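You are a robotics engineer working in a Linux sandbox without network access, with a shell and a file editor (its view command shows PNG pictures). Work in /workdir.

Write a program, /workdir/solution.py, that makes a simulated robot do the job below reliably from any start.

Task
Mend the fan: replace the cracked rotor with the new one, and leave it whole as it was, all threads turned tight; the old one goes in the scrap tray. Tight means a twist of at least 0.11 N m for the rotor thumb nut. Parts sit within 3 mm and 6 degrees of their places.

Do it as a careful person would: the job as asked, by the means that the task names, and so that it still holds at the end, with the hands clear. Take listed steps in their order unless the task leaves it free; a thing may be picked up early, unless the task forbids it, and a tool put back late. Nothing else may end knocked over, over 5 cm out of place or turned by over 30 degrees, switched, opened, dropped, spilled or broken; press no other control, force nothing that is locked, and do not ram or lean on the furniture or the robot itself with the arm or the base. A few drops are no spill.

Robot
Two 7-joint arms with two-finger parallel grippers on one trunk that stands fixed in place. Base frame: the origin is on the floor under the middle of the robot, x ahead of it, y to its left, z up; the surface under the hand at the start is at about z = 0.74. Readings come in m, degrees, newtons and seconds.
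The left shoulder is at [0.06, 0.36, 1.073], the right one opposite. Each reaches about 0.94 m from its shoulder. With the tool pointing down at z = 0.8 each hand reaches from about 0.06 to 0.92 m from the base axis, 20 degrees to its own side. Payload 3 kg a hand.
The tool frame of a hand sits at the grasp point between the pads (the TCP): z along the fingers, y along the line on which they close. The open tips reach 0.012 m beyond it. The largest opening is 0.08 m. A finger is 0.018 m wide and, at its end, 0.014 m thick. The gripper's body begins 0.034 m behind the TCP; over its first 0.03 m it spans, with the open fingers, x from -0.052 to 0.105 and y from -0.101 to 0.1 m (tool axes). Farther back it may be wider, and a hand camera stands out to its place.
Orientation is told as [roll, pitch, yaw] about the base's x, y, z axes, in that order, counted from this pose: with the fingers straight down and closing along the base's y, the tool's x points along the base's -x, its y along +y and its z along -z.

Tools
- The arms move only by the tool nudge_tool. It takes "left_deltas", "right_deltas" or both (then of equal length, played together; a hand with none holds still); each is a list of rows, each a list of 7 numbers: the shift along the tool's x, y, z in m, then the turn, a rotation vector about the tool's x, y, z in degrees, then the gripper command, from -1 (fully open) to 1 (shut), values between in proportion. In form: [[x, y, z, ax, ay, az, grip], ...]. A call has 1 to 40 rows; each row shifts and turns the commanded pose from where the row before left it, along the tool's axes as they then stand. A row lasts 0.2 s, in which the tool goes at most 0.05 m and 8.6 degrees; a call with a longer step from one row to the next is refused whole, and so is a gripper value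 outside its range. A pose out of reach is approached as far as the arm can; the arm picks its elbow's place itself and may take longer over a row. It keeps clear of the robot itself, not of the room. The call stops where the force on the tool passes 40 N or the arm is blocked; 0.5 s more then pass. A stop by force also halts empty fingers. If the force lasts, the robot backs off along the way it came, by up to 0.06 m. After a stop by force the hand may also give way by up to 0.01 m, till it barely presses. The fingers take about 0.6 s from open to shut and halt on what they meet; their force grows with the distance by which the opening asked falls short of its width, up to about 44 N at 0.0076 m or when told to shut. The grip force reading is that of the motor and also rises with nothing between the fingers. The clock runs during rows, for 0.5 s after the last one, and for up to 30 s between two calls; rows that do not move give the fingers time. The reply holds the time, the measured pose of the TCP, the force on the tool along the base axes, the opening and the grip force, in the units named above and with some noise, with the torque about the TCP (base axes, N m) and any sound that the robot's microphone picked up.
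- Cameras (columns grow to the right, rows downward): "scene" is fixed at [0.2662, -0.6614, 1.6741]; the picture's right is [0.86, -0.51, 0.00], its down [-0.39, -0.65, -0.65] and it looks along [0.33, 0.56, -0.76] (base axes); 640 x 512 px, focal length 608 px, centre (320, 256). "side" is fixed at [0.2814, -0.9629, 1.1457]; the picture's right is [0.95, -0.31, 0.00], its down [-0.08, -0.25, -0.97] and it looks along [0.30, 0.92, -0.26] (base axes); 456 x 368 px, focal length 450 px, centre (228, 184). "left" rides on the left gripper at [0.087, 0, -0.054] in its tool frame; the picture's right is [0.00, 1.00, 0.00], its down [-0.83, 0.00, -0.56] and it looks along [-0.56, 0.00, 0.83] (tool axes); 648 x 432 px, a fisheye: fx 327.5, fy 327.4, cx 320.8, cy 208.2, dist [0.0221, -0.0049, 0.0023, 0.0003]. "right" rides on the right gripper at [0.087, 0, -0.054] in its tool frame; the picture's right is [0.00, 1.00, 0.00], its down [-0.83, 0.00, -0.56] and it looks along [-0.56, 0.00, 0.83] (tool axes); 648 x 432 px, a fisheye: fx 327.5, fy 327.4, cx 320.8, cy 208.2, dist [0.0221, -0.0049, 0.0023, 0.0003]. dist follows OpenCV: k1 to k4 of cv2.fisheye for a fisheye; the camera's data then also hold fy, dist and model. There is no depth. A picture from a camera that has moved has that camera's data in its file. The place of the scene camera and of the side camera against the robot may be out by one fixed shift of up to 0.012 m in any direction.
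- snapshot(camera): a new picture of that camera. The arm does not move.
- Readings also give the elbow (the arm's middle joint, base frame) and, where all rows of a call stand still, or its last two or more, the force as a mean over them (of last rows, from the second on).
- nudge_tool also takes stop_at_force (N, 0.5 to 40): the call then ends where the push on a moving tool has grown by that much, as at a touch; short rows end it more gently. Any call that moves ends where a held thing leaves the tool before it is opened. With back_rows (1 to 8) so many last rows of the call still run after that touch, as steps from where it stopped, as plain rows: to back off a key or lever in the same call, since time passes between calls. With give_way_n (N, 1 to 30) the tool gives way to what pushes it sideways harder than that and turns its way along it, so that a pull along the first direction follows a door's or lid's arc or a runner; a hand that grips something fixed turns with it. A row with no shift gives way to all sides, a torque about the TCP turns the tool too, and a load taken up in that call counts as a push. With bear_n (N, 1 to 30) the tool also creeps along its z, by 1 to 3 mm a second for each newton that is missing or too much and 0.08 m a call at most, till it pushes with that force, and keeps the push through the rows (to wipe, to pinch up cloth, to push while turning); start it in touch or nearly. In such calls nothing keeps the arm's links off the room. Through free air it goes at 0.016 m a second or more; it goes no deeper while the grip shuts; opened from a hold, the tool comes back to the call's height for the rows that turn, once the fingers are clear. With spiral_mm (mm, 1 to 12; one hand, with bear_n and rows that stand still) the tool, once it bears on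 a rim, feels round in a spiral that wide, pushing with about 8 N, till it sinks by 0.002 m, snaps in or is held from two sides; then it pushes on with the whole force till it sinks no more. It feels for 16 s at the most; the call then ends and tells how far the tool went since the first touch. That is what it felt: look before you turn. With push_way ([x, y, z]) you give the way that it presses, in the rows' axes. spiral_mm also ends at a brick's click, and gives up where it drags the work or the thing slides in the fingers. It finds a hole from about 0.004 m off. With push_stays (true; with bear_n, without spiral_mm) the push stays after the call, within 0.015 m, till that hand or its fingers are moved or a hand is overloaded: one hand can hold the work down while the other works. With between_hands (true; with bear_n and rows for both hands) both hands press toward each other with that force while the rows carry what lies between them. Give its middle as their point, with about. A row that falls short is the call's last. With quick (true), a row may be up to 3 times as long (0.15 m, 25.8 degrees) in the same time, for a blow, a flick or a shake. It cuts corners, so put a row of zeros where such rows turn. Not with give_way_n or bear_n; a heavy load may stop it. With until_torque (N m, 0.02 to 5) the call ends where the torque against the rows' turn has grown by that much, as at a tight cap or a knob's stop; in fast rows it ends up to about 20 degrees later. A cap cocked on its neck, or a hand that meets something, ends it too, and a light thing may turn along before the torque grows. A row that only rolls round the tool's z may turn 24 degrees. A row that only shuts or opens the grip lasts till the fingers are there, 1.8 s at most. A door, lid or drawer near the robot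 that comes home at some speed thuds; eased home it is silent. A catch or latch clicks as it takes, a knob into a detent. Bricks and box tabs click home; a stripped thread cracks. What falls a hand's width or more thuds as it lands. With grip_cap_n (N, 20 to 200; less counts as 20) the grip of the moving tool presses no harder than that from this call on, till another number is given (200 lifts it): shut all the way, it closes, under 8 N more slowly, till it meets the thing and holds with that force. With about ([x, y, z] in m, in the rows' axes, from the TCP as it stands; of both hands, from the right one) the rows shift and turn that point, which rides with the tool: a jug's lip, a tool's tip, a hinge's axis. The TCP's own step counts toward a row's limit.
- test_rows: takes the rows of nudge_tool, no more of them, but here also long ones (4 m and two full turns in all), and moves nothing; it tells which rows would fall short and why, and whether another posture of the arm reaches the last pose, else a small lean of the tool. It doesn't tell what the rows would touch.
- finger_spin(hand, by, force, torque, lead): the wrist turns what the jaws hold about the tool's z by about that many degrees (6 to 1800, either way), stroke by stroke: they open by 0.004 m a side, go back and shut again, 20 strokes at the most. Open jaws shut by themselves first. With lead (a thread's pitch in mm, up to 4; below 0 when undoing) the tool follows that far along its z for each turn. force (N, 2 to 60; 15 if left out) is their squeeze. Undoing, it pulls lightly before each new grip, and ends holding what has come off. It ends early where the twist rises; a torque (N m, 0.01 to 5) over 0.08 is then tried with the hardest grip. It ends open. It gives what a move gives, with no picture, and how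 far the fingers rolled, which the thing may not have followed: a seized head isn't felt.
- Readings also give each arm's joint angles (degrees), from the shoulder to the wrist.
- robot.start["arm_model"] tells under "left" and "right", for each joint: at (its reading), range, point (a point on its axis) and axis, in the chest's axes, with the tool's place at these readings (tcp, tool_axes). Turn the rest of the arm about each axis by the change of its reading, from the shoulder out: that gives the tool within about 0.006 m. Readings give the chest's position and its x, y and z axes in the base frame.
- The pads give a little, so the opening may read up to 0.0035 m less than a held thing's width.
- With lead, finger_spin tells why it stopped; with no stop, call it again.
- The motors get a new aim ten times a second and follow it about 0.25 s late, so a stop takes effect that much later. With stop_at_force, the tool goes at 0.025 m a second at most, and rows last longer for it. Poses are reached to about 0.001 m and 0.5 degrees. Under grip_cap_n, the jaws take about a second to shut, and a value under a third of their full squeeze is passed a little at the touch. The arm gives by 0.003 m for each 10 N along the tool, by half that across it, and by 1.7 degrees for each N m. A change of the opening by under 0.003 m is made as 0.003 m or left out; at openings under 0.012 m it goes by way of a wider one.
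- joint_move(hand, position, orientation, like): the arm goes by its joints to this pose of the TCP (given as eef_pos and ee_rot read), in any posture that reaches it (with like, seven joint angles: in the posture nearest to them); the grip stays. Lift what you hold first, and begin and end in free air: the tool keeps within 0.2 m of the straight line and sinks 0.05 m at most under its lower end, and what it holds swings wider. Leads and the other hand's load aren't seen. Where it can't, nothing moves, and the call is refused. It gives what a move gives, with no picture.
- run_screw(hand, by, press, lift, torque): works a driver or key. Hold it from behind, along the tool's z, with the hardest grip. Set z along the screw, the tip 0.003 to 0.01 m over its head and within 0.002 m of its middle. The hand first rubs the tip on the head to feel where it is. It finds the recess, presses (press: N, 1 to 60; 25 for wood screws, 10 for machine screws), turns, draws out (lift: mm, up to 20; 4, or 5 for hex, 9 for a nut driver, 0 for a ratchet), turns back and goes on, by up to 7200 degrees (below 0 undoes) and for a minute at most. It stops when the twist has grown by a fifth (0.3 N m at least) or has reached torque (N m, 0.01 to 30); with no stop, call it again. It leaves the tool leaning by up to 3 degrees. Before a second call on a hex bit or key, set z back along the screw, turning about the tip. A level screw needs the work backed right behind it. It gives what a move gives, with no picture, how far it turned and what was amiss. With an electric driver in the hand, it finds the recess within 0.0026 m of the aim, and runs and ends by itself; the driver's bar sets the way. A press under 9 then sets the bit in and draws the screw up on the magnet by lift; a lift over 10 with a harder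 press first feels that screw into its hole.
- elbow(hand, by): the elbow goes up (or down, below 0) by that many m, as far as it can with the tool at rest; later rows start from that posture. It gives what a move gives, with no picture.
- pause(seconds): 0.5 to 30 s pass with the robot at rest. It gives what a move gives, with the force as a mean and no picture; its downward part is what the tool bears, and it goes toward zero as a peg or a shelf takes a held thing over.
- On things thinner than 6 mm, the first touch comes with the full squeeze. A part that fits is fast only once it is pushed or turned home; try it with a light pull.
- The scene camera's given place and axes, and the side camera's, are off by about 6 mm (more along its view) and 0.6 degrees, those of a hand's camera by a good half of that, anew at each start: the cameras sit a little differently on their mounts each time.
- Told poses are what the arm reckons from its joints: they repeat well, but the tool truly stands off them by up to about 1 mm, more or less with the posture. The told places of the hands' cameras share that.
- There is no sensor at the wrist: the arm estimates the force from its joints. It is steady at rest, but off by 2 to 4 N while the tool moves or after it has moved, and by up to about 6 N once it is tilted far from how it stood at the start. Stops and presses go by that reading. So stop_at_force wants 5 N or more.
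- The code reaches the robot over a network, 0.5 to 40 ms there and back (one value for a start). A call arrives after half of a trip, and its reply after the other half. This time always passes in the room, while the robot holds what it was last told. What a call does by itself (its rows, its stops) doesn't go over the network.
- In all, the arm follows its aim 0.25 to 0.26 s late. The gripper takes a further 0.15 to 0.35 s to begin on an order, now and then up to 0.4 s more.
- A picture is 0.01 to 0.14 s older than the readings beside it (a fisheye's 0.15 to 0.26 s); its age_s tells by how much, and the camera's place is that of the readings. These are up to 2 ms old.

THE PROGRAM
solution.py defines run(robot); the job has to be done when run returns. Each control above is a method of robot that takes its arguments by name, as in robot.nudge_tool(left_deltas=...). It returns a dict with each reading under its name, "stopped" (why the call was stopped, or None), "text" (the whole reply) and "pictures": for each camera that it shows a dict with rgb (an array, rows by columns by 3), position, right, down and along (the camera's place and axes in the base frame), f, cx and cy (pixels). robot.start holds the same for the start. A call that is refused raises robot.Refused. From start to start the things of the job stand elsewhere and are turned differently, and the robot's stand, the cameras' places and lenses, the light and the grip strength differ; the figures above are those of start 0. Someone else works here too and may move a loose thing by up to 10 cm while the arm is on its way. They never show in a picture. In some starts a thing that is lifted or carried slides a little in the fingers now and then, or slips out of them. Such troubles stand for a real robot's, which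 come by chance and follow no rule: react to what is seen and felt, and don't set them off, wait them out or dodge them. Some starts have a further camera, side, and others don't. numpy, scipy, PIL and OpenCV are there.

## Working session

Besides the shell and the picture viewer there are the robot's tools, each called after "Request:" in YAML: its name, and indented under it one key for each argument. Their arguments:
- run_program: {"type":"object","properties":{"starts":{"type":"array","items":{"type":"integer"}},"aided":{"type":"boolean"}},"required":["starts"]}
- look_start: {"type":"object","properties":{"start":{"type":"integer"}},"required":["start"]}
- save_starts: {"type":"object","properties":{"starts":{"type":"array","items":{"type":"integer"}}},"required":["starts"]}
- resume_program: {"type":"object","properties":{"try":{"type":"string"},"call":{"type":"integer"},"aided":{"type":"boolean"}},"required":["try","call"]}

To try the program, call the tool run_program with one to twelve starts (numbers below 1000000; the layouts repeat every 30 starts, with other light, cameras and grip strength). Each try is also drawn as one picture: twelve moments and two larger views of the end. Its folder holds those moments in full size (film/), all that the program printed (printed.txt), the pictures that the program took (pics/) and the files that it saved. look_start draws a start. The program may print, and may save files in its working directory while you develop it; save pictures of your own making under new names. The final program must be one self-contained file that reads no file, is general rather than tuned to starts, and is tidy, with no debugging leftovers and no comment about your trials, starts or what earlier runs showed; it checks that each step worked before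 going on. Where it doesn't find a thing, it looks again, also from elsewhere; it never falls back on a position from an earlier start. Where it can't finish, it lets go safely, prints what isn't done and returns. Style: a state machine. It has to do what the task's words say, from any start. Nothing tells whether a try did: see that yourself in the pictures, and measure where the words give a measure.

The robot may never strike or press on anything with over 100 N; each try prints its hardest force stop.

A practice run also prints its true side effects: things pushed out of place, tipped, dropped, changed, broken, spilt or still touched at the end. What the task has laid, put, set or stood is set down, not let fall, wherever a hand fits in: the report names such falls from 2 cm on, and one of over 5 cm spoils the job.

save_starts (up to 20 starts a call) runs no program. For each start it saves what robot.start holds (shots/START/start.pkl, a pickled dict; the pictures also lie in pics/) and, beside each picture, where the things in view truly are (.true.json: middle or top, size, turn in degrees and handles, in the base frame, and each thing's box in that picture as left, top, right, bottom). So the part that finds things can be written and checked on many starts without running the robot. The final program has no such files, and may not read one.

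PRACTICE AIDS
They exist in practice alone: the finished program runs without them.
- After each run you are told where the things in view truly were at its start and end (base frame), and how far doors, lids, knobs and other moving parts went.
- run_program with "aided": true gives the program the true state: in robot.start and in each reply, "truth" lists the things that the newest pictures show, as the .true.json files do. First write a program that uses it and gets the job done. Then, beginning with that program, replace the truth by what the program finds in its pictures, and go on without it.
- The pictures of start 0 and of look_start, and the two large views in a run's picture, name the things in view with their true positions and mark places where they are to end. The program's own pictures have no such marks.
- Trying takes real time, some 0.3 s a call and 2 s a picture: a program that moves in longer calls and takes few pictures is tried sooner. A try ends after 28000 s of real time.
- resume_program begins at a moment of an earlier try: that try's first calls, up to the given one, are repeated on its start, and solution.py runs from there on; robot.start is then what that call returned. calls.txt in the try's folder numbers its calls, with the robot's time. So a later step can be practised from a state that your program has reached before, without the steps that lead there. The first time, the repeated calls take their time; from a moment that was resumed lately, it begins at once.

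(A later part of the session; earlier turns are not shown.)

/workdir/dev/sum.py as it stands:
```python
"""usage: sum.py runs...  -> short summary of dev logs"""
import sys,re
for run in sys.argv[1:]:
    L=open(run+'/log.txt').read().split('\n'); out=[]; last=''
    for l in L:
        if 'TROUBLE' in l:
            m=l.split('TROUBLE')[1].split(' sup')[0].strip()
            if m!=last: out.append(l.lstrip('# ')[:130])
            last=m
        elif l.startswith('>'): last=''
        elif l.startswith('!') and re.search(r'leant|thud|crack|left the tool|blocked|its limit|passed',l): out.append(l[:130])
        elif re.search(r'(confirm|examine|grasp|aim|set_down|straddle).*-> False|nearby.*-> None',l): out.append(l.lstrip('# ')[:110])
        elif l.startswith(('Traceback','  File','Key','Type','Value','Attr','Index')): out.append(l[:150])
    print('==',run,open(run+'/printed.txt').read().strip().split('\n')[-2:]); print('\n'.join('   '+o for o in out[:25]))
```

```bash
cd /workdir && python dev/sum.py runs/024_* | cut -c1-170
```

```text
== runs/024_start11 ['The fan is mended.', 'calls 531 pics 116 t 997.4 cpu 25']

== runs/024_start13 ['The fan is mended.', 'calls 528 pics 116 t 1002.3 cpu 24']
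   confirm guard -> False (0.5606 0.0022 0.8830 y-4.1 t0.0) err -0.4 0.2 0.0 y-0.1 sup 0.24 pic93
== runs/024_start14 ['The fan is mended.', 'calls 517 pics 113 t 981.1 cpu 24']

== runs/024_start15 ['The fan is mended.', 'calls 553 pics 122 t 987.6 cpu 32']

== runs/024_start16 ['Not done: undo the thumb nut; lay the cracked rotor in the scrap tray; put the new rotor on; screw the thumb nut on; tighten the thumb nut; put the 
   confirm guard -> False (0.5595 -0.0003 0.8830 y0.4 t0.0) err -0.5 -0.3 0.0 y0.4 sup 0.23 pic18
   straddle -> False  sup 0.65 pic18
   grasp -> False  sup 0.65 pic18
   steady TROUBLE the knob can't be gripped 
   ! 153 heard: thud
   ! 153 stopped in row 11 (left hand): the held thing left the tool; the commanded pose is now the measured one
   put_aside TROUBLE the left hand has lost its hold 
   ! 223 heard: thud
   ! 223 stopped in row 4 (left hand): the held thing left the tool; the commanded pose is now the measured one
   put_aside TROUBLE the left hand has lost its hold 
   grasp -> False  sup 0.73 pic52
   grasp -> False  sup 0.57 pic56
   grasp -> False  sup 0.82 pic60
   grasp -> False  sup 0.57 pic64
   confirm thumb nut -> False (0.6737 0.5245 0.7545 y64.8 t90.0) err 0.5 1.4 18.5 truetilt 90 sup 0.28 pic68
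   straddle -> False  sup 0.68 pic68
   grasp -> False  sup 0.68 pic68
   grasp -> False  sup 0.62 pic72
   grasp -> False  sup 0.65 pic76
   grasp -> False  sup 0.62 pic80
   make_ready TROUBLE the thumb nut can't be stood up 
   confirm thumb nut -> False (0.6737 0.5236 0.7543 y62.9 t90.0) err 0.2 0.7 18.3 truetilt 90 sup 0.25 pic84
   straddle -> False  sup 0.63 pic84
   grasp -> False  sup 0.63 pic84
   confirm thumb nut -> False (0.6741 0.5241 0.7544 y62.9 t90.0) err 0.6 1.2 18.4 truetilt 90 sup 0.22 pic88
== runs/024_start2 ['The fan is mended.', 'calls 516 pics 117 t 984.4 cpu 25']
   confirm guard -> False (0.5091 -0.0502 0.8830 y0.4 t0.0) err -0.9 -0.2 0.0 y0.4 sup 0.20 pic18
   straddle -> False  sup 0.66 pic18
   grasp -> False  sup 0.66 pic18
   steady TROUBLE the knob can't be gripped 
== runs/024_start23 ['The fan is mended.', 'calls 541 pics 118 t 969.5 cpu 25']
   ! 165 stopped in row 8 (left hand): the held thing left the tool; the commanded pose is now the measured one
   take_off TROUBLE the left hand has lost its hold 
   nearby scrap tray -> None  sup 0.21 pic54
   nearby scrap tray -> None  sup 0.21 pic55
== runs/024_start3 ['The fan is mended.', 'calls 530 pics 112 t 1008.7 cpu 24']

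== runs/024_start4 ['Not done: screw the thumb nut on; tighten the thumb nut; put the guard on; push the clips on; check the work.', 'calls 564 pics 135 t 971.1 cpu 23']
   ! 292 heard: thud
   ! 292 stopped in row 10 (left hand): the held thing left the tool; the commanded pose is now the measured one
   offer TROUBLE the left hand has lost its hold 
   centre_on_nut TROUBLE the thumb nut is not on the shaft sup 0.38
   examine -> False (0.4519 0.2771 0.7403 y26.0 t0.0) err 50.9 261.1 -105.7 truetilt 83  pic77
   examine -> False (0.4519 0.2771 0.7403 y26.0 t0.0) err 50.9 261.1 -105.7 truetilt 83  pic78
   examine -> False (0.4519 0.2771 0.7403 y26.0 t0.0) err 50.9 261.1 -105.7 truetilt 83  pic80
   examine -> False (0.4519 0.2771 0.7403 y26.0 t0.0) err 50.9 261.1 -105.7 truetilt 83  pic83
   examine -> False (0.4519 0.2771 0.7403 y26.0 t0.0) err 50.9 261.1 -105.7 truetilt 83  pic84
   examine -> False (0.4519 0.2771 0.7403 y26.0 t0.0) err 50.9 261.1 -105.7 truetilt 83  pic86
   examine -> False (0.4519 0.2771 0.7403 y26.0 t0.0) err 50.9 261.1 -105.7 truetilt 83  pic87
   examine -> False (0.4519 0.2771 0.7403 y26.0 t0.0) err 50.9 261.1 -105.7 truetilt 83  pic87
   examine -> False (0.4519 0.2771 0.7403 y26.0 t0.0) err 50.9 261.1 -105.7 truetilt 83  pic89
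   examine -> False (0.4519 0.2771 0.7403 y26.0 t0.0) err 50.9 261.1 -105.7 truetilt 83  pic91
   examine -> False (0.4519 0.2771 0.7403 y26.0 t0.0) err 50.9 261.1 -105.7 truetilt 83  pic92
   examine -> False (0.4519 0.2771 0.7403 y26.0 t0.0) err 50.9 261.1 -105.7 truetilt 83  pic94
   examine -> False (0.4519 0.2771 0.7403 y26.0 t0.0) err 50.9 261.1 -105.7 truetilt 83  pic95
   locate TROUBLE the thumb nut is not to be seen 
   examine -> False (0.4519 0.2771 0.7403 y26.0 t0.0) err 50.9 261.1 -105.7 truetilt 83  pic96
   examine -> False (0.4519 0.2771 0.7403 y26.0 t0.0) err 50.9 261.1 -105.7 truetilt 83  pic97
   examine -> False (0.4519 0.2771 0.7403 y26.0 t0.0) err 50.9 261.1 -105.7 truetilt 83  pic99
   examine -> False (0.4519 0.2771 0.7403 y26.0 t0.0) err 50.9 261.1 -105.7 truetilt 83  pic100
   examine -> False (0.4519 0.2771 0.7403 y26.0 t0.0) err 50.9 261.1 -105.7 truetilt 83  pic103
   examine -> False (0.4519 0.2771 0.7403 y26.0 t0.0) err 50.9 261.1 -105.7 truetilt 83  pic104
   examine -> False (0.4519 0.2771 0.7403 y26.0 t0.0) err 50.9 261.1 -105.7 truetilt 83  pic106
== runs/024_start5 ['The fan is mended.', 'calls 542 pics 117 t 968.0 cpu 25']
   ! 89 stopped in row 12 (right hand): the held thing left the tool; the commanded pose is now the measured one
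   put_aside TROUBLE the right hand has lost its hold 
   nearby fan -> None  sup 0.20 pic57
   aim -> False (0.5597 0.0996 0.8830 y-0.1 t0.0) err -1.3 -0.4 0.0 y-0.1 sup 0.44 pic57
   nearby fan -> None  sup 0.19 pic58
   aim -> False (0.5597 0.0996 0.8830 y-0.1 t0.0) err -1.3 -0.4 0.0 y-0.1 sup 0.42 pic58
== runs/024_start6 ['The fan is mended.', 'calls 509 pics 108 t 982.7 cpu 24']

== runs/024_start9 ['The fan is mended.', 'calls 565 pics 121 t 1047.6 cpu 24']
   confirm guard -> False (0.4603 0.0994 0.8830 y0.2 t0.0) err 0.3 -0.6 0.0 y0.2 sup 0.23 pic19
```

View /workdir/runs/024_start4/film.png

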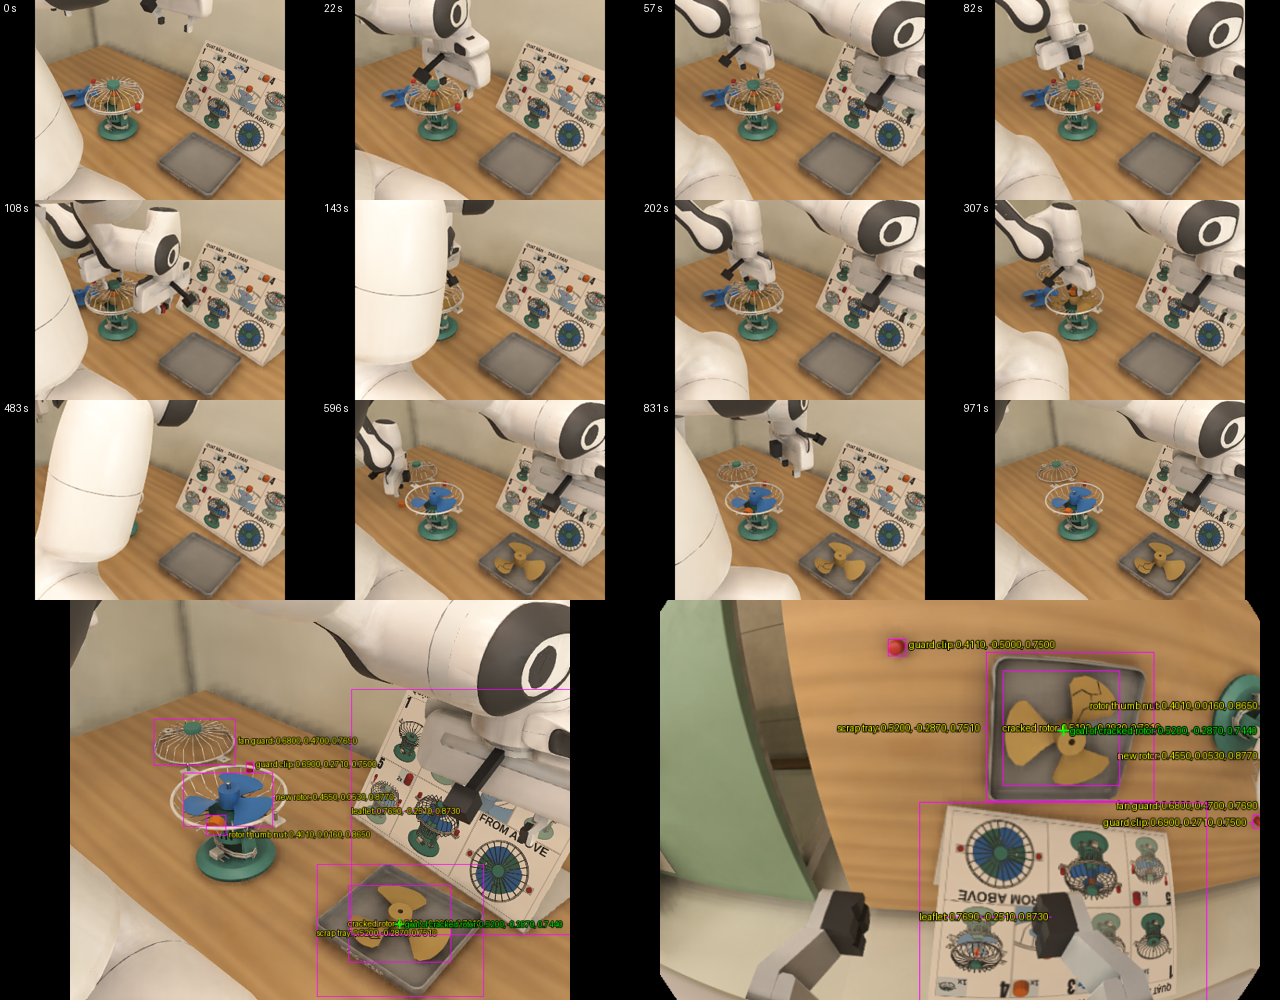

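```bash
cd /workdir && grep -n "" runs/024_start4/log.txt | sed -n '/fit_nut/,+75p' | cut -c1-200 | head -110
```

```text
689:#fit_nut [call 271 t 549.4]
690:# fetch thumb nut [call 271 t 549.4]
691:#  make_ready thumb nut [call 271 t 549.4]
692:#   locate thumb nut [call 271 t 549.4]
693:#    examine thumb nut (0.4403 0.5301 0.7400 y59.7 t0.1) [call 271 t 549.4]
694:> 272 nudge left_=(15, [-0.1568, 0.3893, 0.0168, 0.1521, -0.0478, -59.7999], -0.48) 
695:>   t 553.1 l [0.4171, 0.4871, 0.9296] [-0.2, -0.1, 59.4] F [-0.1, 0.5, -0.6] Mz -0.14 w 0.0592 j7 46.4
696:> 273 nudge left_=(3, [0.0012, 0.0018, 0.0606, -0.2003, 0.0995, -0.3], -0.48) 
697:>   t 554.2 l [0.4149, 0.4865, 0.8692] [-0.1, 0.0, 59.9] F [-1.1, 0.1, 0.5] Mz -0.17 w 0.0592 j7 43.1
698:> 274 nudge left_=(2, [0.0, 0.0, 0.0, 0.0, 0.0, 0.0], -0.48) 
699:>   t 555.2 l [0.4149, 0.4865, 0.8692] [0.0, 0.0, 59.9] F [-1.1, 0.2, 0.2] Mz -0.18 w 0.0592 j7 43.1
700:> 275 snaps camer=left pic60
701:> 276 nudge left_=(8, [-0.0036, 0.048, 0.0002, 0.0, 0.0, 60.2002], -0.48) 
702:>   t 557.3 l [0.3902, 0.5306, 0.8692] [-0.2, 0.2, -0.8] F [1.3, -1.6, 0.2] Mz -0.14 w 0.0592 j7 -23.2
703:> 277 nudge left_=(2, [0.0, 0.0, 0.0, 0.0, 0.0, 0.0], -0.48) 
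704:>   t 558.2 l [0.3901, 0.5308, 0.8692] [-0.1, 0.2, -0.6] F [1.9, -0.9, -0.4] Mz -0.1 w 0.0592 j7 -23.0
705:> 278 snaps camer=left pic61
706:#    examine -> True (0.4403 0.5299 0.7401 y59.7 t0.0) err -0.7 -1.1 0.1 sup 0.96 pic61
707:#   choose_grasp thumb nut -> [left (0.4403 0.5299 0.7561 y59.7 t0.0) 0]   pic61
708:#  make_ready -> (0.4403 0.5299 0.7561 y59.7 t0.0)  sup 0.96 pic61
709:#  grasp left thumb nut (0.4403 0.5299 0.7561 y59.7 t0.0) [call 278 t 558.2]
710:#   straddle left thumb nut (0.4403 0.5299 0.7561 y59.7 t0.0) [call 278 t 558.2]
711:> 279 nudge left_=(8, [-0.0429, -0.0216, 0.047, 0.0054, -0.2523, -60.2995], -0.23) 
712:>   t 560.4 l [0.4409, 0.5303, 0.8216] [0.0, -0.1, 59.9] F [-1.4, 0.1, 1.5] Mz -0.21 w 0.0493 j7 24.2
713:> 280 nudge left_=(2, [0.0, 0.0, 0.0, 0.0, 0.0, 0.0], -0.23) 
714:>   t 561.4 l [0.4408, 0.5302, 0.8216] [0.0, -0.1, 59.7] F [-1.5, 0.5, 1.5] Mz -0.24 w 0.0493 j7 24.0
715:> 281 snaps camer=left pic62
716:#    confirm thumb nut -> True (0.4400 0.5305 0.7401 y59.7 t0.0) err -1.0 -0.5 0.1 sup 0.88 pic62
717:> 282 nudge left_=(17, [0.0002, 0.0009, 0.0655, 0.0, 0.1, 0.0002], -0.23) stop_=6 
718:>   t 565.3 l [0.4397, 0.5311, 0.7557] [0.0, -0.1, 59.7] F [-0.4, -0.2, 0.9] Mz -0.07 w 0.0493 j7 10.4
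719:> 283 nudge left_=(2, [0.0, 0.0, 0.0, 0.0, 0.0, 0.0], -0.23) 
720:>   t 566.2 l [0.4396, 0.5309, 0.7558] [0.0, -0.1, 59.7] F [-0.4, -0.2, 0.8] Mz -0.08 w 0.0493 j7 10.4
721:> 284 snaps camer=left pic63
722:#    confirm thumb nut -> True (0.4395 0.5298 0.7401 y59.7 t0.0) err -1.5 -1.2 0.1 sup 0.70 pic63
723:> 285 nudge left_=(1, [0.001, -0.0004, -0.0, 0.0, 0.1, 0.0002], -0.23) 
724:>   t 567.0 l [0.4397, 0.5293, 0.7548] [0.0, -0.1, 59.7] F [0.1, 0.1, 2.0] Mz -0.07 w 0.0493 j7 10.4
725:> 286 nudge left_=(1, [-0.0004, 0.0005, -0.001, 0.0, 0.1, 0.0002], -0.23) 
726:>   t 567.7 l [0.439, 0.5301, 0.7558] [0.1, 0.4, 59.7] F [-0.4, 1.1, -0.1] Mz -0.16 w 0.0493 j7 10.7
727:> 287 nudge left_=(1, [-0.0, -0.0005, -0.0, 0.1, -0.4, -0.0002], -0.23) 
728:>   t 568.4 l [0.4393, 0.5306, 0.7558] [0.0, -0.1, 59.7] F [-1.0, 1.2, -0.3] Mz -0.22 w 0.0493 j7 10.4
729:#   straddle -> True  sup 0.88 pic63
730:> 288 nudge left_=(1, [0.0, 0.0, 0.0, 0.0, 0.0, 0.0], 1.0) 
731:>   t 570.0 l [0.4396, 0.5303, 0.756] [0.0, -0.1, 59.7] F [-2.0, 0.4, 1.1] Mz -0.25 w 0.0265 j7 10.5
732:> 289 nudge left_=(2, [0.0, 0.0, 0.0, 0.0, 0.0, 0.0], 1.0) 
733:>   t 570.9 l [0.4396, 0.5303, 0.756] [0.0, -0.1, 59.7] F [-1.9, 0.4, 0.5] Mz -0.25 w 0.0265 j7 10.5
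734:> 290 snaps camer=left pic64
735:#   confirm thumb nut -> True (0.4395 0.5302 0.7401 y59.7 t0.0) err -0.5 -0.8 0.1 sup 0.60 pic64
736:#  grasp -> True  sup 0.88 pic64
737:# offer left [call 290 t 570.9]
738:> 291 nudge left_=(6, [-0.0003, 0.0, -0.1699, 0.0, 0.0, 0.0], 1.0) 
739:>   t 573.5 l [0.4397, 0.5288, 0.9253] [0.0, -0.1, 59.7] F [-1.2, 0.8, -1.6] Mz -0.08 w 0.0265 j7 42.9
740:> 292 nudge left_=(16, [0.2227, -0.3994, -0.0218, 0.0523, 0.1, 59.94], 1.0) 
741:>   t 575.9 l [0.4518, 0.2575, 0.9381] [0.0, -0.3, 25.7] F [-1.2, 1.2, -0.7] Mz -0.12 w 0.0 j7 44.4
742:! 292 heard: thud
743:! 292 stopped in row 10 (left hand): the held thing left the tool; the commanded pose is now the measured one
744:# offer TROUBLE the left hand has lost its hold 
745:#fit_nut TROUBLE the left hand has lost its hold 
746:#recover [call 292 t 575.9]
747:> 293 pause secon=0.5 
748:> 294 nudge left_=(1, [0.0, 0.0, 0.0, 0.0, 0.0, 0.0], -0.25) 
749:>   t 578.8 l [0.4519, 0.258, 0.9381] [0.0, -0.3, 25.9] F [-0.5, -0.2, -0.6] Mz -0.11 w 0.0503 j7 44.4
750:> 295 nudge left_=(4, [-0.0003, 0.0, -0.05, 0.0, 0.0, -0.0], -0.25) 
751:>   t 580.1 l [0.4513, 0.2585, 0.9887] [-0.1, -0.3, 25.9] F [-1.0, 1.0, -1.9] Mz 0.05 w 0.0503 j7 45.1
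752:# make_ready thumb nut [call 295 t 580.1]
753:#  locate thumb nut [call 295 t 580.1]
754:#   examine thumb nut (0.4519 0.2579 0.7400 y25.9 t0.0) [call 295 t 580.1]
755:> 296 nudge left_=(8, [0.0395, 0.0261, 0.1196, 0.0572, 0.3519, 60.0], -0.25) 
756:>   t 582.2 l [0.4106, 0.2862, 0.869] [0.3, 0.1, -34.3] F [-0.9, 0.6, 0.6] Mz 0.02 w 0.0503 j7 -16.2
757:> 297 nudge left_=(2, [0.0, 0.0, 0.0, 0.0, 0.0, 0.0], -0.25) 
758:>   t 583.1 l [0.4108, 0.2862, 0.8693] [0.3, 0.1, -34.1] F [-0.9, 0.4, 0.9] Mz 0.0 w 0.0503 j7 -15.9
759:> 298 snaps camer=left pic65
760:> 299 nudge left_=(8, [-0.0032, 0.0473, 0.0004, 0.2472, -0.2569, 60.0], -0.25) 
761:>   t 585.3 l [0.455, 0.3076, 0.8685] [-0.4, -0.2, -94.3] F [-1.8, 0.1, 0.1] Mz -0.12 w 0.0503 j7 -86.2
762:> 300 nudge left_=(2, [0.0, 0.0, 0.0, 0.0, 0.0, 0.0], -0.25) 
763:>   t 586.2 l [0.455, 0.3075, 0.8686] [-0.4, -0.2, -94.1] F [-1.8, 0.1, 0.1] Mz -0.13 w 0.0503 j7 -85.9
764:> 301 snaps camer=left pic66
768:#fit_nut [call 301 t 586.2]
769:# fetch thumb nut [call 301 t 586.2]
770:#  make_ready thumb nut [call 301 t 586.2]
771:#   locate thumb nut [call 301 t 586.2]
772:#    examine thumb nut (0.4532 0.2762 0.7398 y25.9 t0.0) [call 301 t 586.2]
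773:> 302 nudge left_=(8, [0.0127, -0.0394, -0.0003, -0.5041, -0.0097, -59.9996], -0.25) 
774:>   t 588.4 l [0.412, 0.304, 0.8686] [0.3, -0.1, -34.2] F [2.2, 1.9, -0.9] Mz -0.04 w 0.0503 j7 -17.7
775:> 303 nudge left_=(2, [0.0, 0.0, 0.0, 0.0, 0.0, 0.0], -0.25) 
776:>   t 589.4 l [0.4121, 0.304, 0.8686] [0.3, -0.1, -34.4] F [0.0, 0.0, 0.0] Mz 0.05 w 0.0503 j7 -18.1
777:> 304 snaps camer=left pic67
778:> 305 nudge left_=(8, [-0.0026, 0.0476, -0.0003, 0.3517, -0.0564, 59.7005], -0.25) 
779:>   t 591.5 l [0.4564, 0.3268, 0.8686] [-0.2, -0.3, -94.1] F [-1.5, -0.3, 0.5] Mz -0.17 w 0.0503 j7 -88.4
780:> 306 nudge left_=(2, [0.0, 0.0, 0.0, 0.0, 0.0, 0.0], -0.25) 
781:>   t 592.4 l [0.4562, 0.3265, 0.8684] [-0.2, -0.3, -93.9] F [-1.4, 0.4, 1.0] Mz -0.18 w 0.0503 j7 -88.1
782:> 307 snaps camer=left pic68
783:#    examine -> True (0.4531 0.2763 0.7403 y25.9 t0.0) err -0.9 -0.7 0.3 sup 0.87 pic68
784:#   choose_grasp thumb nut -> [left (0.4531 0.2763 0.7563 y-49.1 t0.0) 0]   pic68
785:#  make_ready -> (0.4531 0.2763 0.7563 y-49.1 t0.0)  sup 0.87 pic68
786:#  grasp left thumb nut (0.4531 0.2763 0.7563 y-49.1 t0.0) [call 307 t 592.4]
787:#   straddle left thumb nut (0.4531 0.2763 0.7563 y-49.1 t0.0) [call 307 t 592.4]
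788:> 308 nudge left_=(2, [-0.0002, -0.0001, -0.0338, 0.0, 0.0, 0.0], -0.23) 
789:>   t 593.5 l [0.4559, 0.3265, 0.9022] [-0.3, -0.2, -93.9] F [-0.6, -0.3, -0.3] Mz -0.31 w 0.0503 j7 -82.7
790:> 309 nudge left_=(6, [-0.0466, -0.0151, 0.0001, -0.3778, 0.0824, -44.7997], -0.23) 
791:>   t 595.4 l [0.4531, 0.2767, 0.9022] [0.1, -0.2, -49.1] F [-0.4, 2.1, -0.4] Mz -0.12 w 0.0503 j7 -32.9
792:> 310 nudge left_=(3, [-0.0001, -0.0003, 0.0802, 0.1, 0.2, 0.0007], -0.23) 
793:>   t 596.5 l [0.4529, 0.2769, 0.822] [0.1, -0.2, -49.1] F [0.1, 0.2, 1.7] Mz -0.05 w 0.0503 j7 -45.4
794:> 311 nudge left_=(2, [0.0, 0.0, 0.0, 0.0, 0.0, 0.0], -0.23) 
795:>   t 597.4 l [0.4529, 0.2764, 0.8223] [0.2, -0.2, -49.1] F [-0.6, -0.9, 1.2] Mz -0.01 w 0.0503 j7 -45.2
796:> 312 snaps camer=left pic69
797:#    confirm thumb nut -> True (0.4535 0.2767 0.7403 y25.9 t0.0) err -0.5 -0.3 0.3 sup 0.93 pic69
798:> 313 nudge left_=(17, [-0.0, 0.0005, 0.066, 0.2, 0.2, 0.0009], -0.23) stop_=6 
799:>   t 601.4 l [0.4534, 0.2767, 0.7558] [0.2, 0.3, -49.1] F [-1.4, -0.4, 1.3] Mz -0.17 w 0.0503 j7 -57.2
800:> 314 nudge left_=(2, [0.0, 0.0, 0.0, 0.0, 0.0, 0.0], -0.23) 
801:>   t 602.3 l [0.4534, 0.2766, 0.7559] [0.2, 0.3, -49.1] F [-1.4, -0.4, 1.3] Mz -0.16 w 0.0503 j7 -57.2
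```

```bash
cd /workdir && grep -n "" runs/024_start16/log.txt | sed -n '/> 221 /,+125p' | cut -c1-190
```

```text
557:> 221 nudge left_=(1, [-0.0, -0.0, -0.009, 0.0, 0.0, 0.0], 1.0) 
558:>   t 506.4 l [0.5603, 0.0006, 0.9463] [-0.1, -0.2, 70.1] F [-0.2, 0.0, -0.8] Mz 0.01 w 0.0272 j7 105.5
559:> 222 nudge left_=(21, [0.0355, 0.3775, 0.0002, 0.1881, 0.3437, 164.9998], 1.0) 
560:>   t 511.4 l [0.5888, 0.5498, 0.9459] [0.0, 0.2, -94.5] F [-0.7, -0.5, 0.2] Mz 0.0 w 0.0272 j7 -116.2
561:> 223 nudge left_=(4, [0.0, 0.0012, 0.1199, -0.0007, -0.2, 0.4003], 1.0) 
562:>   t 512.8 l [0.5899, 0.5487, 0.8272] [0.0, -0.3, -95.1] F [-0.6, 0.2, -1.6] Mz 0.04 w 0.0 j7 -120.4
563:! 223 heard: thud
564:! 223 stopped in row 4 (left hand): the held thing left the tool; the commanded pose is now the measured one
565:#  put_aside TROUBLE the left hand has lost its hold 
566:# remove TROUBLE the left hand has lost its hold 
567:#undo_nut TROUBLE the left hand has lost its hold 
568:#recover [call 223 t 512.8]
569:> 224 pause secon=0.5 
570:> 225 nudge left_=(1, [0.0, 0.0, 0.0, 0.0, 0.0, 0.0], -0.25) 
571:>   t 515.2 l [0.5897, 0.549, 0.827] [-0.1, -0.2, -95.1] F [-0.7, -0.6, -1.8] Mz -0.02 w 0.0497 j7 -120.3
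572:> 226 nudge left_=(4, [-0.0002, -0.0001, -0.05, 0.0, 0.0, 0.0], -0.25) 
573:>   t 516.5 l [0.5904, 0.5495, 0.8777] [-0.1, -0.2, -95.1] F [-0.7, -0.1, -1.0] Mz -0.08 w 0.0497 j7 -118.8
574:# make_ready thumb nut [call 226 t 516.5]
575:#  locate thumb nut [call 226 t 516.5]
576:#   examine thumb nut (0.5897 0.5490 0.7400 y-95.1 t0.0) [call 226 t 516.5]
577:> 227 nudge left_=(5, [-0.0005, -0.0002, -0.1313, 0.0, 0.0, 0.0], -0.25) 
578:>   t 518.1 l [0.5902, 0.549, 1.0089] [-0.1, -0.2, -95.1] F [-1.6, 0.4, -0.4] Mz 0.06 w 0.0497 j7 -115.9
579:> 228 nudge left_=(12, [0.03, -0.0342, -0.0001, -0.2569, 0.1212, -89.9996], -0.25) 
580:>   t 521.1 l [0.5397, 0.5531, 1.0088] [0.1, -0.1, -4.9] F [-1.1, 0.3, -0.4] Mz 0.06 w 0.0497 j7 -26.6
581:> 229 nudge left_=(5, [-0.0, 0.0002, 0.1398, 0.1002, 0.0998, 0.2004], -0.25) 
582:>   t 522.6 l [0.5394, 0.554, 0.8687] [-0.1, 0.0, -5.2] F [-1.3, 0.3, 0.8] Mz 0.07 w 0.0497 j7 -31.5
583:> 230 nudge left_=(2, [0.0, 0.0, 0.0, 0.0, 0.0, 0.0], -0.25) 
584:>   t 523.6 l [0.5395, 0.5539, 0.869] [-0.1, 0.0, -5.2] F [-1.1, 0.3, 0.2] Mz 0.1 w 0.0497 j7 -31.5
585:> 231 snaps camer=left pic49
586:> 232 nudge left_=(8, [-0.0034, -0.0482, 0.0, -0.0999, -0.0524, -60.0996], -0.25) 
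587:>   t 525.8 l [0.5613, 0.5073, 0.8687] [-0.1, 0.3, 54.8] F [-1.8, -0.4, 0.8] Mz -0.04 w 0.0497 j7 31.2
588:> 233 nudge left_=(2, [0.0, 0.0, 0.0, 0.0, 0.0, 0.0], -0.25) 
589:>   t 526.8 l [0.5613, 0.5074, 0.8686] [-0.2, 0.3, 54.5] F [-1.7, -0.7, 0.9] Mz -0.12 w 0.0497 j7 30.9
590:> 234 snaps camer=left pic50
591:#   examine -> True (0.6708 0.5266 0.7546 y57.6 t90.0) err 0.4 1.2 18.6 truetilt 90 sup 0.82 pic50
592:#  choose_grasp thumb nut -> [left (0.6654 0.5182 0.7576 y-32.4 t0.0) 0]   pic50
593:#  grasp left thumb nut (0.6654 0.5182 0.7576 y-32.4 t0.0) [call 234 t 526.8]
594:#   straddle left thumb nut (0.6654 0.5182 0.7576 y-32.4 t0.0) [call 234 t 526.8]
595:> 235 nudge left_=(11, [-0.0939, -0.015, 0.0462, -0.4271, -0.1479, 86.8652], -0.23) 
596:>   t 529.7 l [0.6656, 0.519, 0.8217] [0.1, 0.2, -32.5] F [-0.5, -0.9, -0.1] Mz 0.23 w 0.0497 j7 -48.6
597:> 236 nudge left_=(2, [0.0, 0.0, 0.0, 0.0, 0.0, 0.0], -0.23) 
598:>   t 530.7 l [0.6654, 0.5191, 0.8221] [0.1, 0.1, -32.3] F [-1.0, -0.5, 0.4] Mz 0.24 w 0.0497 j7 -48.4
599:> 237 snaps camer=left pic51
600:#    confirm thumb nut -> True (0.6697 0.5254 0.7546 y60.1 t90.0) err -0.2 -0.3 18.6 truetilt 90 sup 0.73 pic51
601:> 238 nudge left_=(17, [-0.0008, -0.0025, 0.0645, 0.1021, -0.0979, -2.4253], -0.23) stop_=6 
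602:>   t 534.7 l [0.6646, 0.5179, 0.7575] [0.1, 0.1, -29.7] F [-1.2, -1.0, -0.3] Mz 0.28 w 0.0497 j7 -46.3
603:> 239 nudge left_=(2, [0.0, 0.0, 0.0, 0.0, 0.0, 0.0], -0.23) 
604:>   t 535.7 l [0.6647, 0.518, 0.7578] [0.1, 0.1, -29.8] F [-1.3, -1.0, -0.3] Mz 0.28 w 0.0497 j7 -46.3
605:> 240 snaps camer=left pic52
606:#    confirm thumb nut -> True (0.6680 0.5260 0.7546 y60.1 t90.0) err -1.9 0.4 18.6 truetilt 90 sup 0.60 pic52
607:> 241 nudge left_=(1, [0.0011, -0.0014, -0.0, 0.0999, -0.1001, 0.0956], -0.23) 
608:>   t 536.5 l [0.6628, 0.5174, 0.7577] [0.1, 0.1, -29.8] F [-0.8, -0.3, -0.1] Mz 0.14 w 0.0497 j7 -46.3
609:#   straddle -> True  sup 0.73 pic52
610:> 242 nudge left_=(1, [0.0, 0.0, 0.0, 0.0, 0.0, 0.0], 1.0) 
611:>   t 538.2 l [0.6628, 0.5174, 0.7577] [0.1, 0.1, -29.7] F [-0.7, -0.3, -0.1] Mz 0.13 w 0.02 j7 -46.3
612:> 243 nudge left_=(1, [0.0, 0.0, 0.0, 0.0, 0.0, 0.0], -0.23) 
613:>   t 539.1 l [0.6628, 0.5174, 0.7577] [0.1, 0.1, -29.7] F [-0.8, -0.3, 0.0] Mz 0.14 w 0.049 j7 -46.3
614:> 244 nudge left_=(5, [-0.0018, 0.0021, -0.0643, 0.0977, -0.1023, 2.6651], -0.23) 
615:>   t 540.9 l [0.6653, 0.5179, 0.8224] [-0.1, -0.3, -32.7] F [0.6, -1.5, 0.7] Mz -0.02 w 0.049 j7 -48.9
616:#  grasp -> False  sup 0.73 pic52
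617:#  locate thumb nut [call 244 t 540.9]
618:#   examine thumb nut (0.6680 0.5260 0.7546 y60.1 t90.0) [call 244 t 540.9]
619:> 245 nudge left_=(12, [0.0305, -0.0346, -0.0466, -0.3428, 0.2186, -92.8041], -0.23) 
620:>   t 544.0 l [0.639, 0.4735, 0.8686] [0.2, 0.1, 60.3] F [-0.1, 0.1, -0.3] Mz 0.01 w 0.049 j7 40.4
621:> 246 nudge left_=(2, [0.0, 0.0, 0.0, 0.0, 0.0, 0.0], -0.23) 
622:>   t 545.0 l [0.6389, 0.4735, 0.8686] [0.2, 0.1, 60.3] F [-0.1, 0.2, -0.3] Mz -0.02 w 0.049 j7 40.3
623:> 247 snaps camer=left pic53
624:> 248 nudge left_=(8, [-0.0029, 0.0485, -0.0003, 0.1472, -0.2049, 60.1954], -0.23) 
625:>   t 547.2 l [0.6124, 0.5175, 0.8686] [0.0, -0.2, 0.1] F [-0.7, -0.5, -1.0] Mz 0.04 w 0.049 j7 -20.4
626:> 249 nudge left_=(2, [0.0, 0.0, 0.0, 0.0, 0.0, 0.0], -0.23) 
627:>   t 548.1 l [0.6124, 0.5173, 0.8686] [0.0, -0.2, 0.3] F [-0.7, -0.5, -1.1] Mz 0.02 w 0.049 j7 -20.2
628:> 250 snaps camer=left pic54
629:#   examine -> True (0.6714 0.5266 0.7536 y60.6 t90.0) err 1.5 1.9 17.6 truetilt 90 sup 0.84 pic54
630:> 251 test_ left_=(5, [-0.0072, 0.0104, 0.1105, 6.43, -24.7596, 28.7696], -0.23) 
631:! 251 every row is in reach
632:#  choose_grasp thumb nut -> [left (0.6665 0.5179 0.7566 y-29.4 t25.0) -25]   pic54
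633:#  grasp left thumb nut (0.6665 0.5179 0.7566 y-29.4 t25.0) [call 251 t 548.1]
634:#   straddle left thumb nut (0.6665 0.5179 0.7566 y-29.4 t25.0) [call 251 t 548.1]
635:> 252 nudge left_=(5, [-0.0005, 0.0, -0.1361, 0.0, 0.0, -0.0], -0.23) 
636:>   t 549.9 l [0.6125, 0.5178, 1.0049] [0.0, -0.2, 0.3] F [-0.2, 1.0, -0.6] Mz -0.03 w 0.049 j7 -17.2
637:> 253 nudge left_=(7, [-0.0508, 0.0115, 0.0097, 6.4255, -24.7887, 28.7459], -0.23) 
638:>   t 551.9 l [0.6668, 0.5179, 1.0047] [-0.1, -25.0, -29.8] F [-0.9, 0.0, -0.4] Mz -0.03 w 0.049 j7 -71.2
639:> 254 nudge left_=(7, [0.0763, -0.0, 0.163, -0.2788, -0.0003, -0.3834], -0.23) 
640:>   t 553.8 l [0.667, 0.5179, 0.8256] [-0.1, -25.0, -29.2] F [-0.7, 2.0, -0.1] Mz -0.12 w 0.049 j7 -91.2
641:> 255 nudge left_=(2, [0.0, 0.0, 0.0, 0.0, 0.0, 0.0], -0.23) 
642:>   t 554.8 l [0.6667, 0.5179, 0.8247] [-0.2, -25.0, -29.2] F [-0.4, 1.9, -0.3] Mz -0.12 w 0.049 j7 -91.2
643:> 256 snaps camer=left pic55
644:#    confirm thumb nut -> True (0.6696 0.5247 0.7536 y59.8 t90.0) err -0.4 0.1 17.6 truetilt 90 sup 0.53 pic55
645:> 257 nudge left_=(18, [0.0296, -0.0025, 0.0613, 0.2189, 0.0016, 0.8983], -0.23) stop_=6 
646:>   t 559.0 l [0.665, 0.5163, 0.7567] [0.2, -24.9, -30.2] F [-0.7, 1.1, 0.4] Mz 0.03 w 0.049 j7 -99.6
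647:> 258 nudge left_=(2, [0.0, 0.0, 0.0, 0.0, 0.0, 0.0], -0.23) 
648:>   t 560.0 l [0.6651, 0.5163, 0.757] [0.2, -24.9, -30.2] F [-0.6, 1.0, 0.4] Mz 0.04 w 0.049 j7 -99.5
649:> 259 snaps camer=left pic56
650:#    confirm thumb nut -> True (0.6689 0.5252 0.7536 y60.5 t90.0) err -1.0 0.5 17.6 truetilt 90 sup 0.57 pic56
651:> 260 nudge left_=(1, [0.001, -0.0004, -0.0005, -0.1147, -0.0988, -0.6767], -0.23) 
652:>   t 560.8 l [0.6641, 0.5168, 0.7569] [0.2, -24.9, -29.7] F [0.4, 0.4, 0.0] Mz -0.01 w 0.049 j7 -99.4
653:#   straddle -> True  sup 0.57 pic56
654:> 261 nudge left_=(1, [0.0, 0.0, 0.0, 0.0, 0.0, 0.0], 1.0) 
655:>   t 562.5 l [0.6641, 0.5168, 0.7569] [0.2, -24.9, -29.7] F [0.4, 0.3, -0.1] Mz -0.01 w 0.02 j7 -99.4
656:> 262 nudge left_=(1, [0.0, 0.0, 0.0, 0.0, 0.0, 0.0], -0.23) 
657:>   t 563.6 l [0.6641, 0.5168, 0.757] [0.2, -24.9, -29.7] F [0.4, 0.4, 0.0] Mz -0.01 w 0.049 j7 -99.4
658:> 263 nudge left_=(5, [-0.0299, 0.0022, -0.0607, 0.0638, -0.0995, -0.293], -0.23) 
659:>   t 565.1 l [0.6668, 0.5172, 0.8244] [0.1, -25.0, -29.2] F [0.7, 0.0, -0.8] Mz -0.18 w 0.049 j7 -90.9
660:#  grasp -> False  sup 0.57 pic56
661:#  locate thumb nut [call 263 t 565.1]
662:#   examine thumb nut (0.6689 0.5252 0.7536 y60.5 t90.0) [call 263 t 565.1]
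663:> 264 nudge left_=(7, [-0.0762, 0.0003, -0.1634, 0.0, 0.0, -0.0], -0.23) 
664:>   t 567.1 l [0.6664, 0.5186, 1.004] [0.2, -24.9, -29.1] F [0.4, 1.0, -2.5] Mz -0.11 w 0.049 j7 -70.5
665:> 265 nudge left_=(15, [0.032, -0.0347, -0.0063, -18.9798, 25.0194, -86.8145], -0.23) 
666:>   t 570.7 l [0.6394, 0.4727, 1.006] [-0.2, 0.3, 60.6] F [-0.2, 0.4, -0.3] Mz -0.03 w 0.049 j7 46.6
667:> 266 nudge left_=(5, [-0.0007, 0.0004, 0.137, -0.2001, -0.2999, 0.0544], -0.23) 
668:>   t 572.2 l [0.6396, 0.4729, 0.869] [-0.2, -0.1, 60.6] F [-0.8, -0.1, -0.8] Mz -0.02 w 0.049 j7 42.1
669:> 267 nudge left_=(2, [0.0, 0.0, 0.0, 0.0, 0.0, 0.0], -0.23) 
670:>   t 573.2 l [0.6397, 0.4726, 0.8689] [-0.2, -0.1, 60.5] F [-0.6, 0.2, -1.0] Mz 0.06 w 0.049 j7 42.1
671:> 268 snaps camer=left pic57
672:> 269 nudge left_=(8, [-0.0031, 0.0482, -0.0002, -0.1474, 0.2045, 59.9535], -0.23) 
673:>   t 575.4 l [0.6142, 0.5163, 0.8684] [0.1, 0.3, 0.4] F [-0.5, -0.4, -0.6] Mz 0.11 w 0.049 j7 -18.1
674:> 270 nudge left_=(2, [0.0, 0.0, 0.0, 0.0, 0.0, 0.0], -0.23) 
675:>   t 576.4 l [0.6143, 0.5165, 0.8683] [0.1, 0.3, 0.6] F [-0.5, -0.3, -0.3] Mz 0.16 w 0.049 j7 -17.9
676:> 271 snaps camer=left pic58
677:#   examine -> True (0.6713 0.5263 0.7543 y58.0 t90.0) err 1.0 1.8 18.3 truetilt 90 sup 0.83 pic58
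678:#  choose_grasp thumb nut -> [left (0.6660 0.5178 0.7573 y-32.0 t0.0) 0]   pic58
679:#  grasp left thumb nut (0.6660 0.5178 0.7573 y-32.0 t0.0) [call 271 t 576.4]
680:#   straddle left thumb nut (0.6660 0.5178 0.7573 y-32.0 t0.0) [call 271 t 576.4]
681:> 272 nudge left_=(5, [-0.0497, 0.0122, 0.046, 0.0146, -0.3281, 32.5728], -0.23) 
682:>   t 578.1 l [0.666, 0.5173, 0.8228] [0.2, 0.0, -32.3] F [-1.1, 0.2, 1.1] Mz 0.12 w 0.049 j7 -47.0
```

```bash
cd /workdir && grep -n "" runs/024_start4/log.txt | sed -n '802,880p' | cut -c1-190
```

```text
802:> 315 snaps camer=left pic70
803:#    confirm thumb nut -> True (0.4536 0.2773 0.7403 y25.9 t0.0) err -0.4 0.3 0.3 sup 0.78 pic70
804:> 316 nudge left_=(1, [0.0004, 0.0006, 0.0, 0.2, -0.3, -0.0], -0.23) 
805:>   t 603.0 l [0.4534, 0.2768, 0.7559] [-0.3, -0.2, -49.1] F [0.4, 1.2, 1.4] Mz -0.25 w 0.0503 j7 -58.4
806:#   straddle -> True  sup 0.93 pic70
807:> 317 nudge left_=(1, [0.0, 0.0, 0.0, 0.0, 0.0, 0.0], 1.0) 
808:>   t 604.6 l [0.4534, 0.2768, 0.7559] [-0.3, -0.2, -49.1] F [-0.1, 1.3, 1.7] Mz -0.27 w 0.0265 j7 -58.4
809:> 318 nudge left_=(2, [0.0, 0.0, 0.0, 0.0, 0.0, 0.0], 1.0) 
810:>   t 605.6 l [0.4534, 0.2768, 0.7559] [-0.3, -0.2, -49.1] F [-0.1, 1.3, 1.6] Mz -0.27 w 0.0265 j7 -58.4
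811:> 319 snaps camer=left pic71
812:#   confirm thumb nut -> True (0.4523 0.2771 0.7403 y25.9 t0.0) err -1.7 0.1 0.3 sup 0.60 pic71
813:#  grasp -> True  sup 0.93 pic71
814:# offer left [call 319 t 605.6]
815:> 320 nudge left_=(7, [-0.0007, -0.001, -0.1898, 0.0, 0.0, 0.0], 1.0) 
816:>   t 607.5 l [0.4535, 0.2765, 0.9459] [-0.3, -0.1, -49.1] F [-0.1, 0.0, -1.6] Mz -0.12 w 0.0265 j7 -30.7
817:> 321 nudge left_=(8, [-0.1083, -0.1902, -0.0001, -0.3424, -0.028, -48.86], 1.0) 
818:>   t 609.6 l [0.461, 0.0514, 0.9463] [0.3, -0.1, -0.2] F [-0.7, 2.0, 0.3] Mz -0.04 w 0.0265 j7 37.4
819:> 322 nudge left_=(2, [0.0, 0.0, 0.0, 0.0, 0.0, 0.0], 1.0) 
820:>   t 610.6 l [0.461, 0.0515, 0.9464] [0.3, -0.1, -0.3] F [-1.0, 2.1, 0.1] Mz -0.07 w 0.0265 j7 37.2
821:> 323 snaps camer=left pic72
822:#   regard ->  held [ -1.   -0.4 -15.1] y-0.0 t0.0 (0.4601 0.0512 0.9313 y-0.3 t0.3) err -2.0 0.1 1.3 truetilt 1 sup 0.55 pic72
823:#   nearby fan ->  (0.4601 0.0503 0.8830 y-0.3 t0.0) err -0.9 0.3 0.0 y-0.3 sup 0.54 pic72
824:#  aim -> True (0.4601 0.0503 0.8830 y-0.3 t0.0) err -0.9 0.3 0.0 y-0.3 sup 0.55 pic72
825:> 324 nudge left_=(2, [-0.0, -0.0009, 0.0193, 0.3, 0.1001, -0.0326], 1.0) 
826:>   t 611.7 l [0.4612, 0.0512, 0.927] [-0.5, 0.0, -0.3] F [-0.3, 0.2, 0.4] Mz -0.03 w 0.0265 j7 36.1
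827:> 325 nudge left_=(1, [0.0002, -0.0005, -0.0001, -0.5, -0.0001, -0.0329], 1.0) 
828:>   t 612.4 l [0.4609, 0.0495, 0.9268] [0.3, -0.1, -0.3] F [-1.3, 0.8, 0.8] Mz -0.01 w 0.0265 j7 37.1
829:> 326 nudge left_=(1, [-0.0001, 0.0012, -0.0003, 0.3, 0.1001, -0.0326], 1.0) 
830:>   t 613.1 l [0.4613, 0.051, 0.9281] [-0.1, 0.3, -0.2] F [-1.4, 0.5, 0.6] Mz -0.1 w 0.0265 j7 36.3
831:> 327 nudge left_=(4, [-0.0001, 0.0, 0.0139, 0.0, 0.0, 0.0], 1.0) stop_=6 
832:>   t 614.4 l [0.4611, 0.0509, 0.9206] [-0.1, 0.3, -0.3] F [-0.7, 0.5, 2.3] Mz -0.02 w 0.0265 j7 36.2
833:! 327 stopped in row 4 (left hand): the force on the tool changed by as much as was asked; the commanded pose now lies on the row's line, as far along as the tool got
834:#  lower -> 0.0014   pic72
835:> 328 nudge left_=(2, [0.0, 0.0, 0.0, 0.0, 0.0, 0.0], 1.0) 
836:>   t 615.3 l [0.4612, 0.0508, 0.9207] [-0.1, 0.3, -0.3] F [-0.8, 0.5, 2.2] Mz -0.02 w 0.0265 j7 36.2
837:> 329 snaps camer=left pic73
838:#  regard ->  held [ -0.9  -0.3 -15.1] y-0.0 t0.0 (0.4602 0.0505 0.9056 y-0.3 t0.3) err -1.8 -0.5 0.6 truetilt 1 sup 0.55 pic73
839:#  sits thumb nut -> True (0.0001 0.0002 0.0111 y-0.0 t0.3)  pic73
840:> 330 finge hand=left by=720 lead=1.25 torqu=0.16 
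841:>   t 638.8 l [0.4614, 0.0505, 0.9179] [0.0, 0.2, -50.3] F [-0.3, 0.0, -0.2] Mz -0.02 w 0.0 j7 -12.2
842:! 330 fingers rolled: 230.0
843:! 330 strokes: 2
844:! 330 stopped: the grip shut on nothing
845:# spin_nut -> s rolled: 230.0|strokes: 2|stopped: the grip shut on nothing   pic73
846:> 331 nudge left_=(2, [0.0, 0.0, 0.0, 0.0, 0.0, 0.0], -0.23) 
847:>   t 640.4 l [0.4614, 0.0505, 0.9179] [0.0, 0.2, -50.3] F [-0.3, 0.0, -0.2] Mz -0.02 w 0.049 j7 -12.2
848:> 332 snaps camer=left pic74
849:#  nearby fan ->  (0.4599 0.0502 0.8830 y-0.2 t0.0) err -1.1 0.2 0.0 y-0.2 sup 0.38 pic74
850:# centre_on_nut TROUBLE the thumb nut is not on the shaft sup 0.38
851:#fit_nut TROUBLE the thumb nut is not on the shaft 
852:#recover [call 332 t 640.4]
853:> 333 pause secon=0.5 
854:> 334 nudge left_=(4, [0.0002, 0.0, -0.05, 0.0, 0.0, 0.0], -0.23) 
855:>   t 642.9 l [0.4609, 0.0508, 0.9682] [0.0, 0.1, -50.3] F [-1.2, 0.2, -0.9] Mz -0.16 w 0.049 j7 -12.6
856:# find_on_fan thumb nut [call 334 t 642.9]
857:> 335 nudge left_=(7, [0.0006, -0.0009, -0.0198, 0.0437, -0.0999, -50.1158], -0.23) 
858:>   t 644.8 l [0.4604, 0.0497, 0.9879] [0.1, 0.0, -0.1] F [-0.3, -0.8, -0.8] Mz -0.26 w 0.049 j7 37.7
859:> 336 nudge left_=(4, [0.0006, 0.0004, -0.0001, 0.0999, -0.0263, 30.0842], -0.23) 
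860:>   t 646.1 l [0.4599, 0.0502, 0.9876] [0.0, 0.1, -30.3] F [0.2, 0.4, -0.4] Mz -0.16 w 0.049 j7 7.4
861:> 337 nudge left_=(2, [0.0, 0.0, 0.0, 0.0, 0.0, 0.0], -0.23) 
862:>   t 647.0 l [0.4598, 0.0502, 0.9875] [0.0, 0.1, -30.1] F [0.2, 0.4, -0.4] Mz -0.16 w 0.049 j7 7.6
863:> 338 snaps camer=left pic75
864:> 339 nudge left_=(8, [-0.0001, 0.0001, -0.0005, 0.0523, -0.0999, -59.9158], -0.23) 
865:>   t 649.2 l [0.4601, 0.0505, 0.9883] [0.1, -0.1, 29.8] F [-0.2, 0.7, -0.1] Mz -0.27 w 0.049 j7 67.6
866:> 340 nudge left_=(2, [0.0, 0.0, 0.0, 0.0, 0.0, 0.0], -0.23) 
867:>   t 650.1 l [0.4601, 0.0505, 0.9882] [0.1, -0.1, 29.6] F [-0.2, 0.7, -0.1] Mz -0.26 w 0.049 j7 67.4
868:> 341 snaps camer=left pic76
869:# find_on_fan -> False (0.4519 0.2771 0.7403 y26.0 t0.0) err 50.9 261.1 -105.7 truetilt 83 sup 0.08 pic76
870:# make_ready thumb nut [call 341 t 650.1]
871:#  locate thumb nut [call 341 t 650.1]
872:#   examine thumb nut (0.4519 0.2771 0.7403 y26.0 t0.0) [call 341 t 650.1]
873:> 342 nudge left_=(10, [0.0432, 0.2425, 0.0794, 0.1554, 0.0444, 63.6176], -0.23) 
874:>   t 652.7 l [0.4092, 0.3045, 0.9078] [-0.1, -0.3, -33.9] F [0.6, 0.1, 0.2] Mz -0.18 w 0.049 j7 -18.3
875:> 343 nudge left_=(2, [-0.0005, 0.0012, 0.0388, -0.0997, 0.3001, 0.1173], -0.23) 
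876:>   t 653.6 l [0.4106, 0.3052, 0.8701] [0.0, 0.3, -34.1] F [-0.9, 0.4, 0.1] Mz -0.08 w 0.049 j7 -20.3
877:> 344 nudge left_=(2, [0.0, 0.0, 0.0, 0.0, 0.0, 0.0], -0.23) 
878:>   t 654.5 l [0.4107, 0.3051, 0.8695] [0.0, 0.3, -34.1] F [-0.5, -0.5, 0.2] Mz -0.1 w 0.049 j7 -20.3
879:> 345 snaps camer=left pic77
880:#   examine -> False (0.4519 0.2771 0.7403 y26.0 t0.0) err 50.9 261.1 -105.7 truetilt 83  pic77
```

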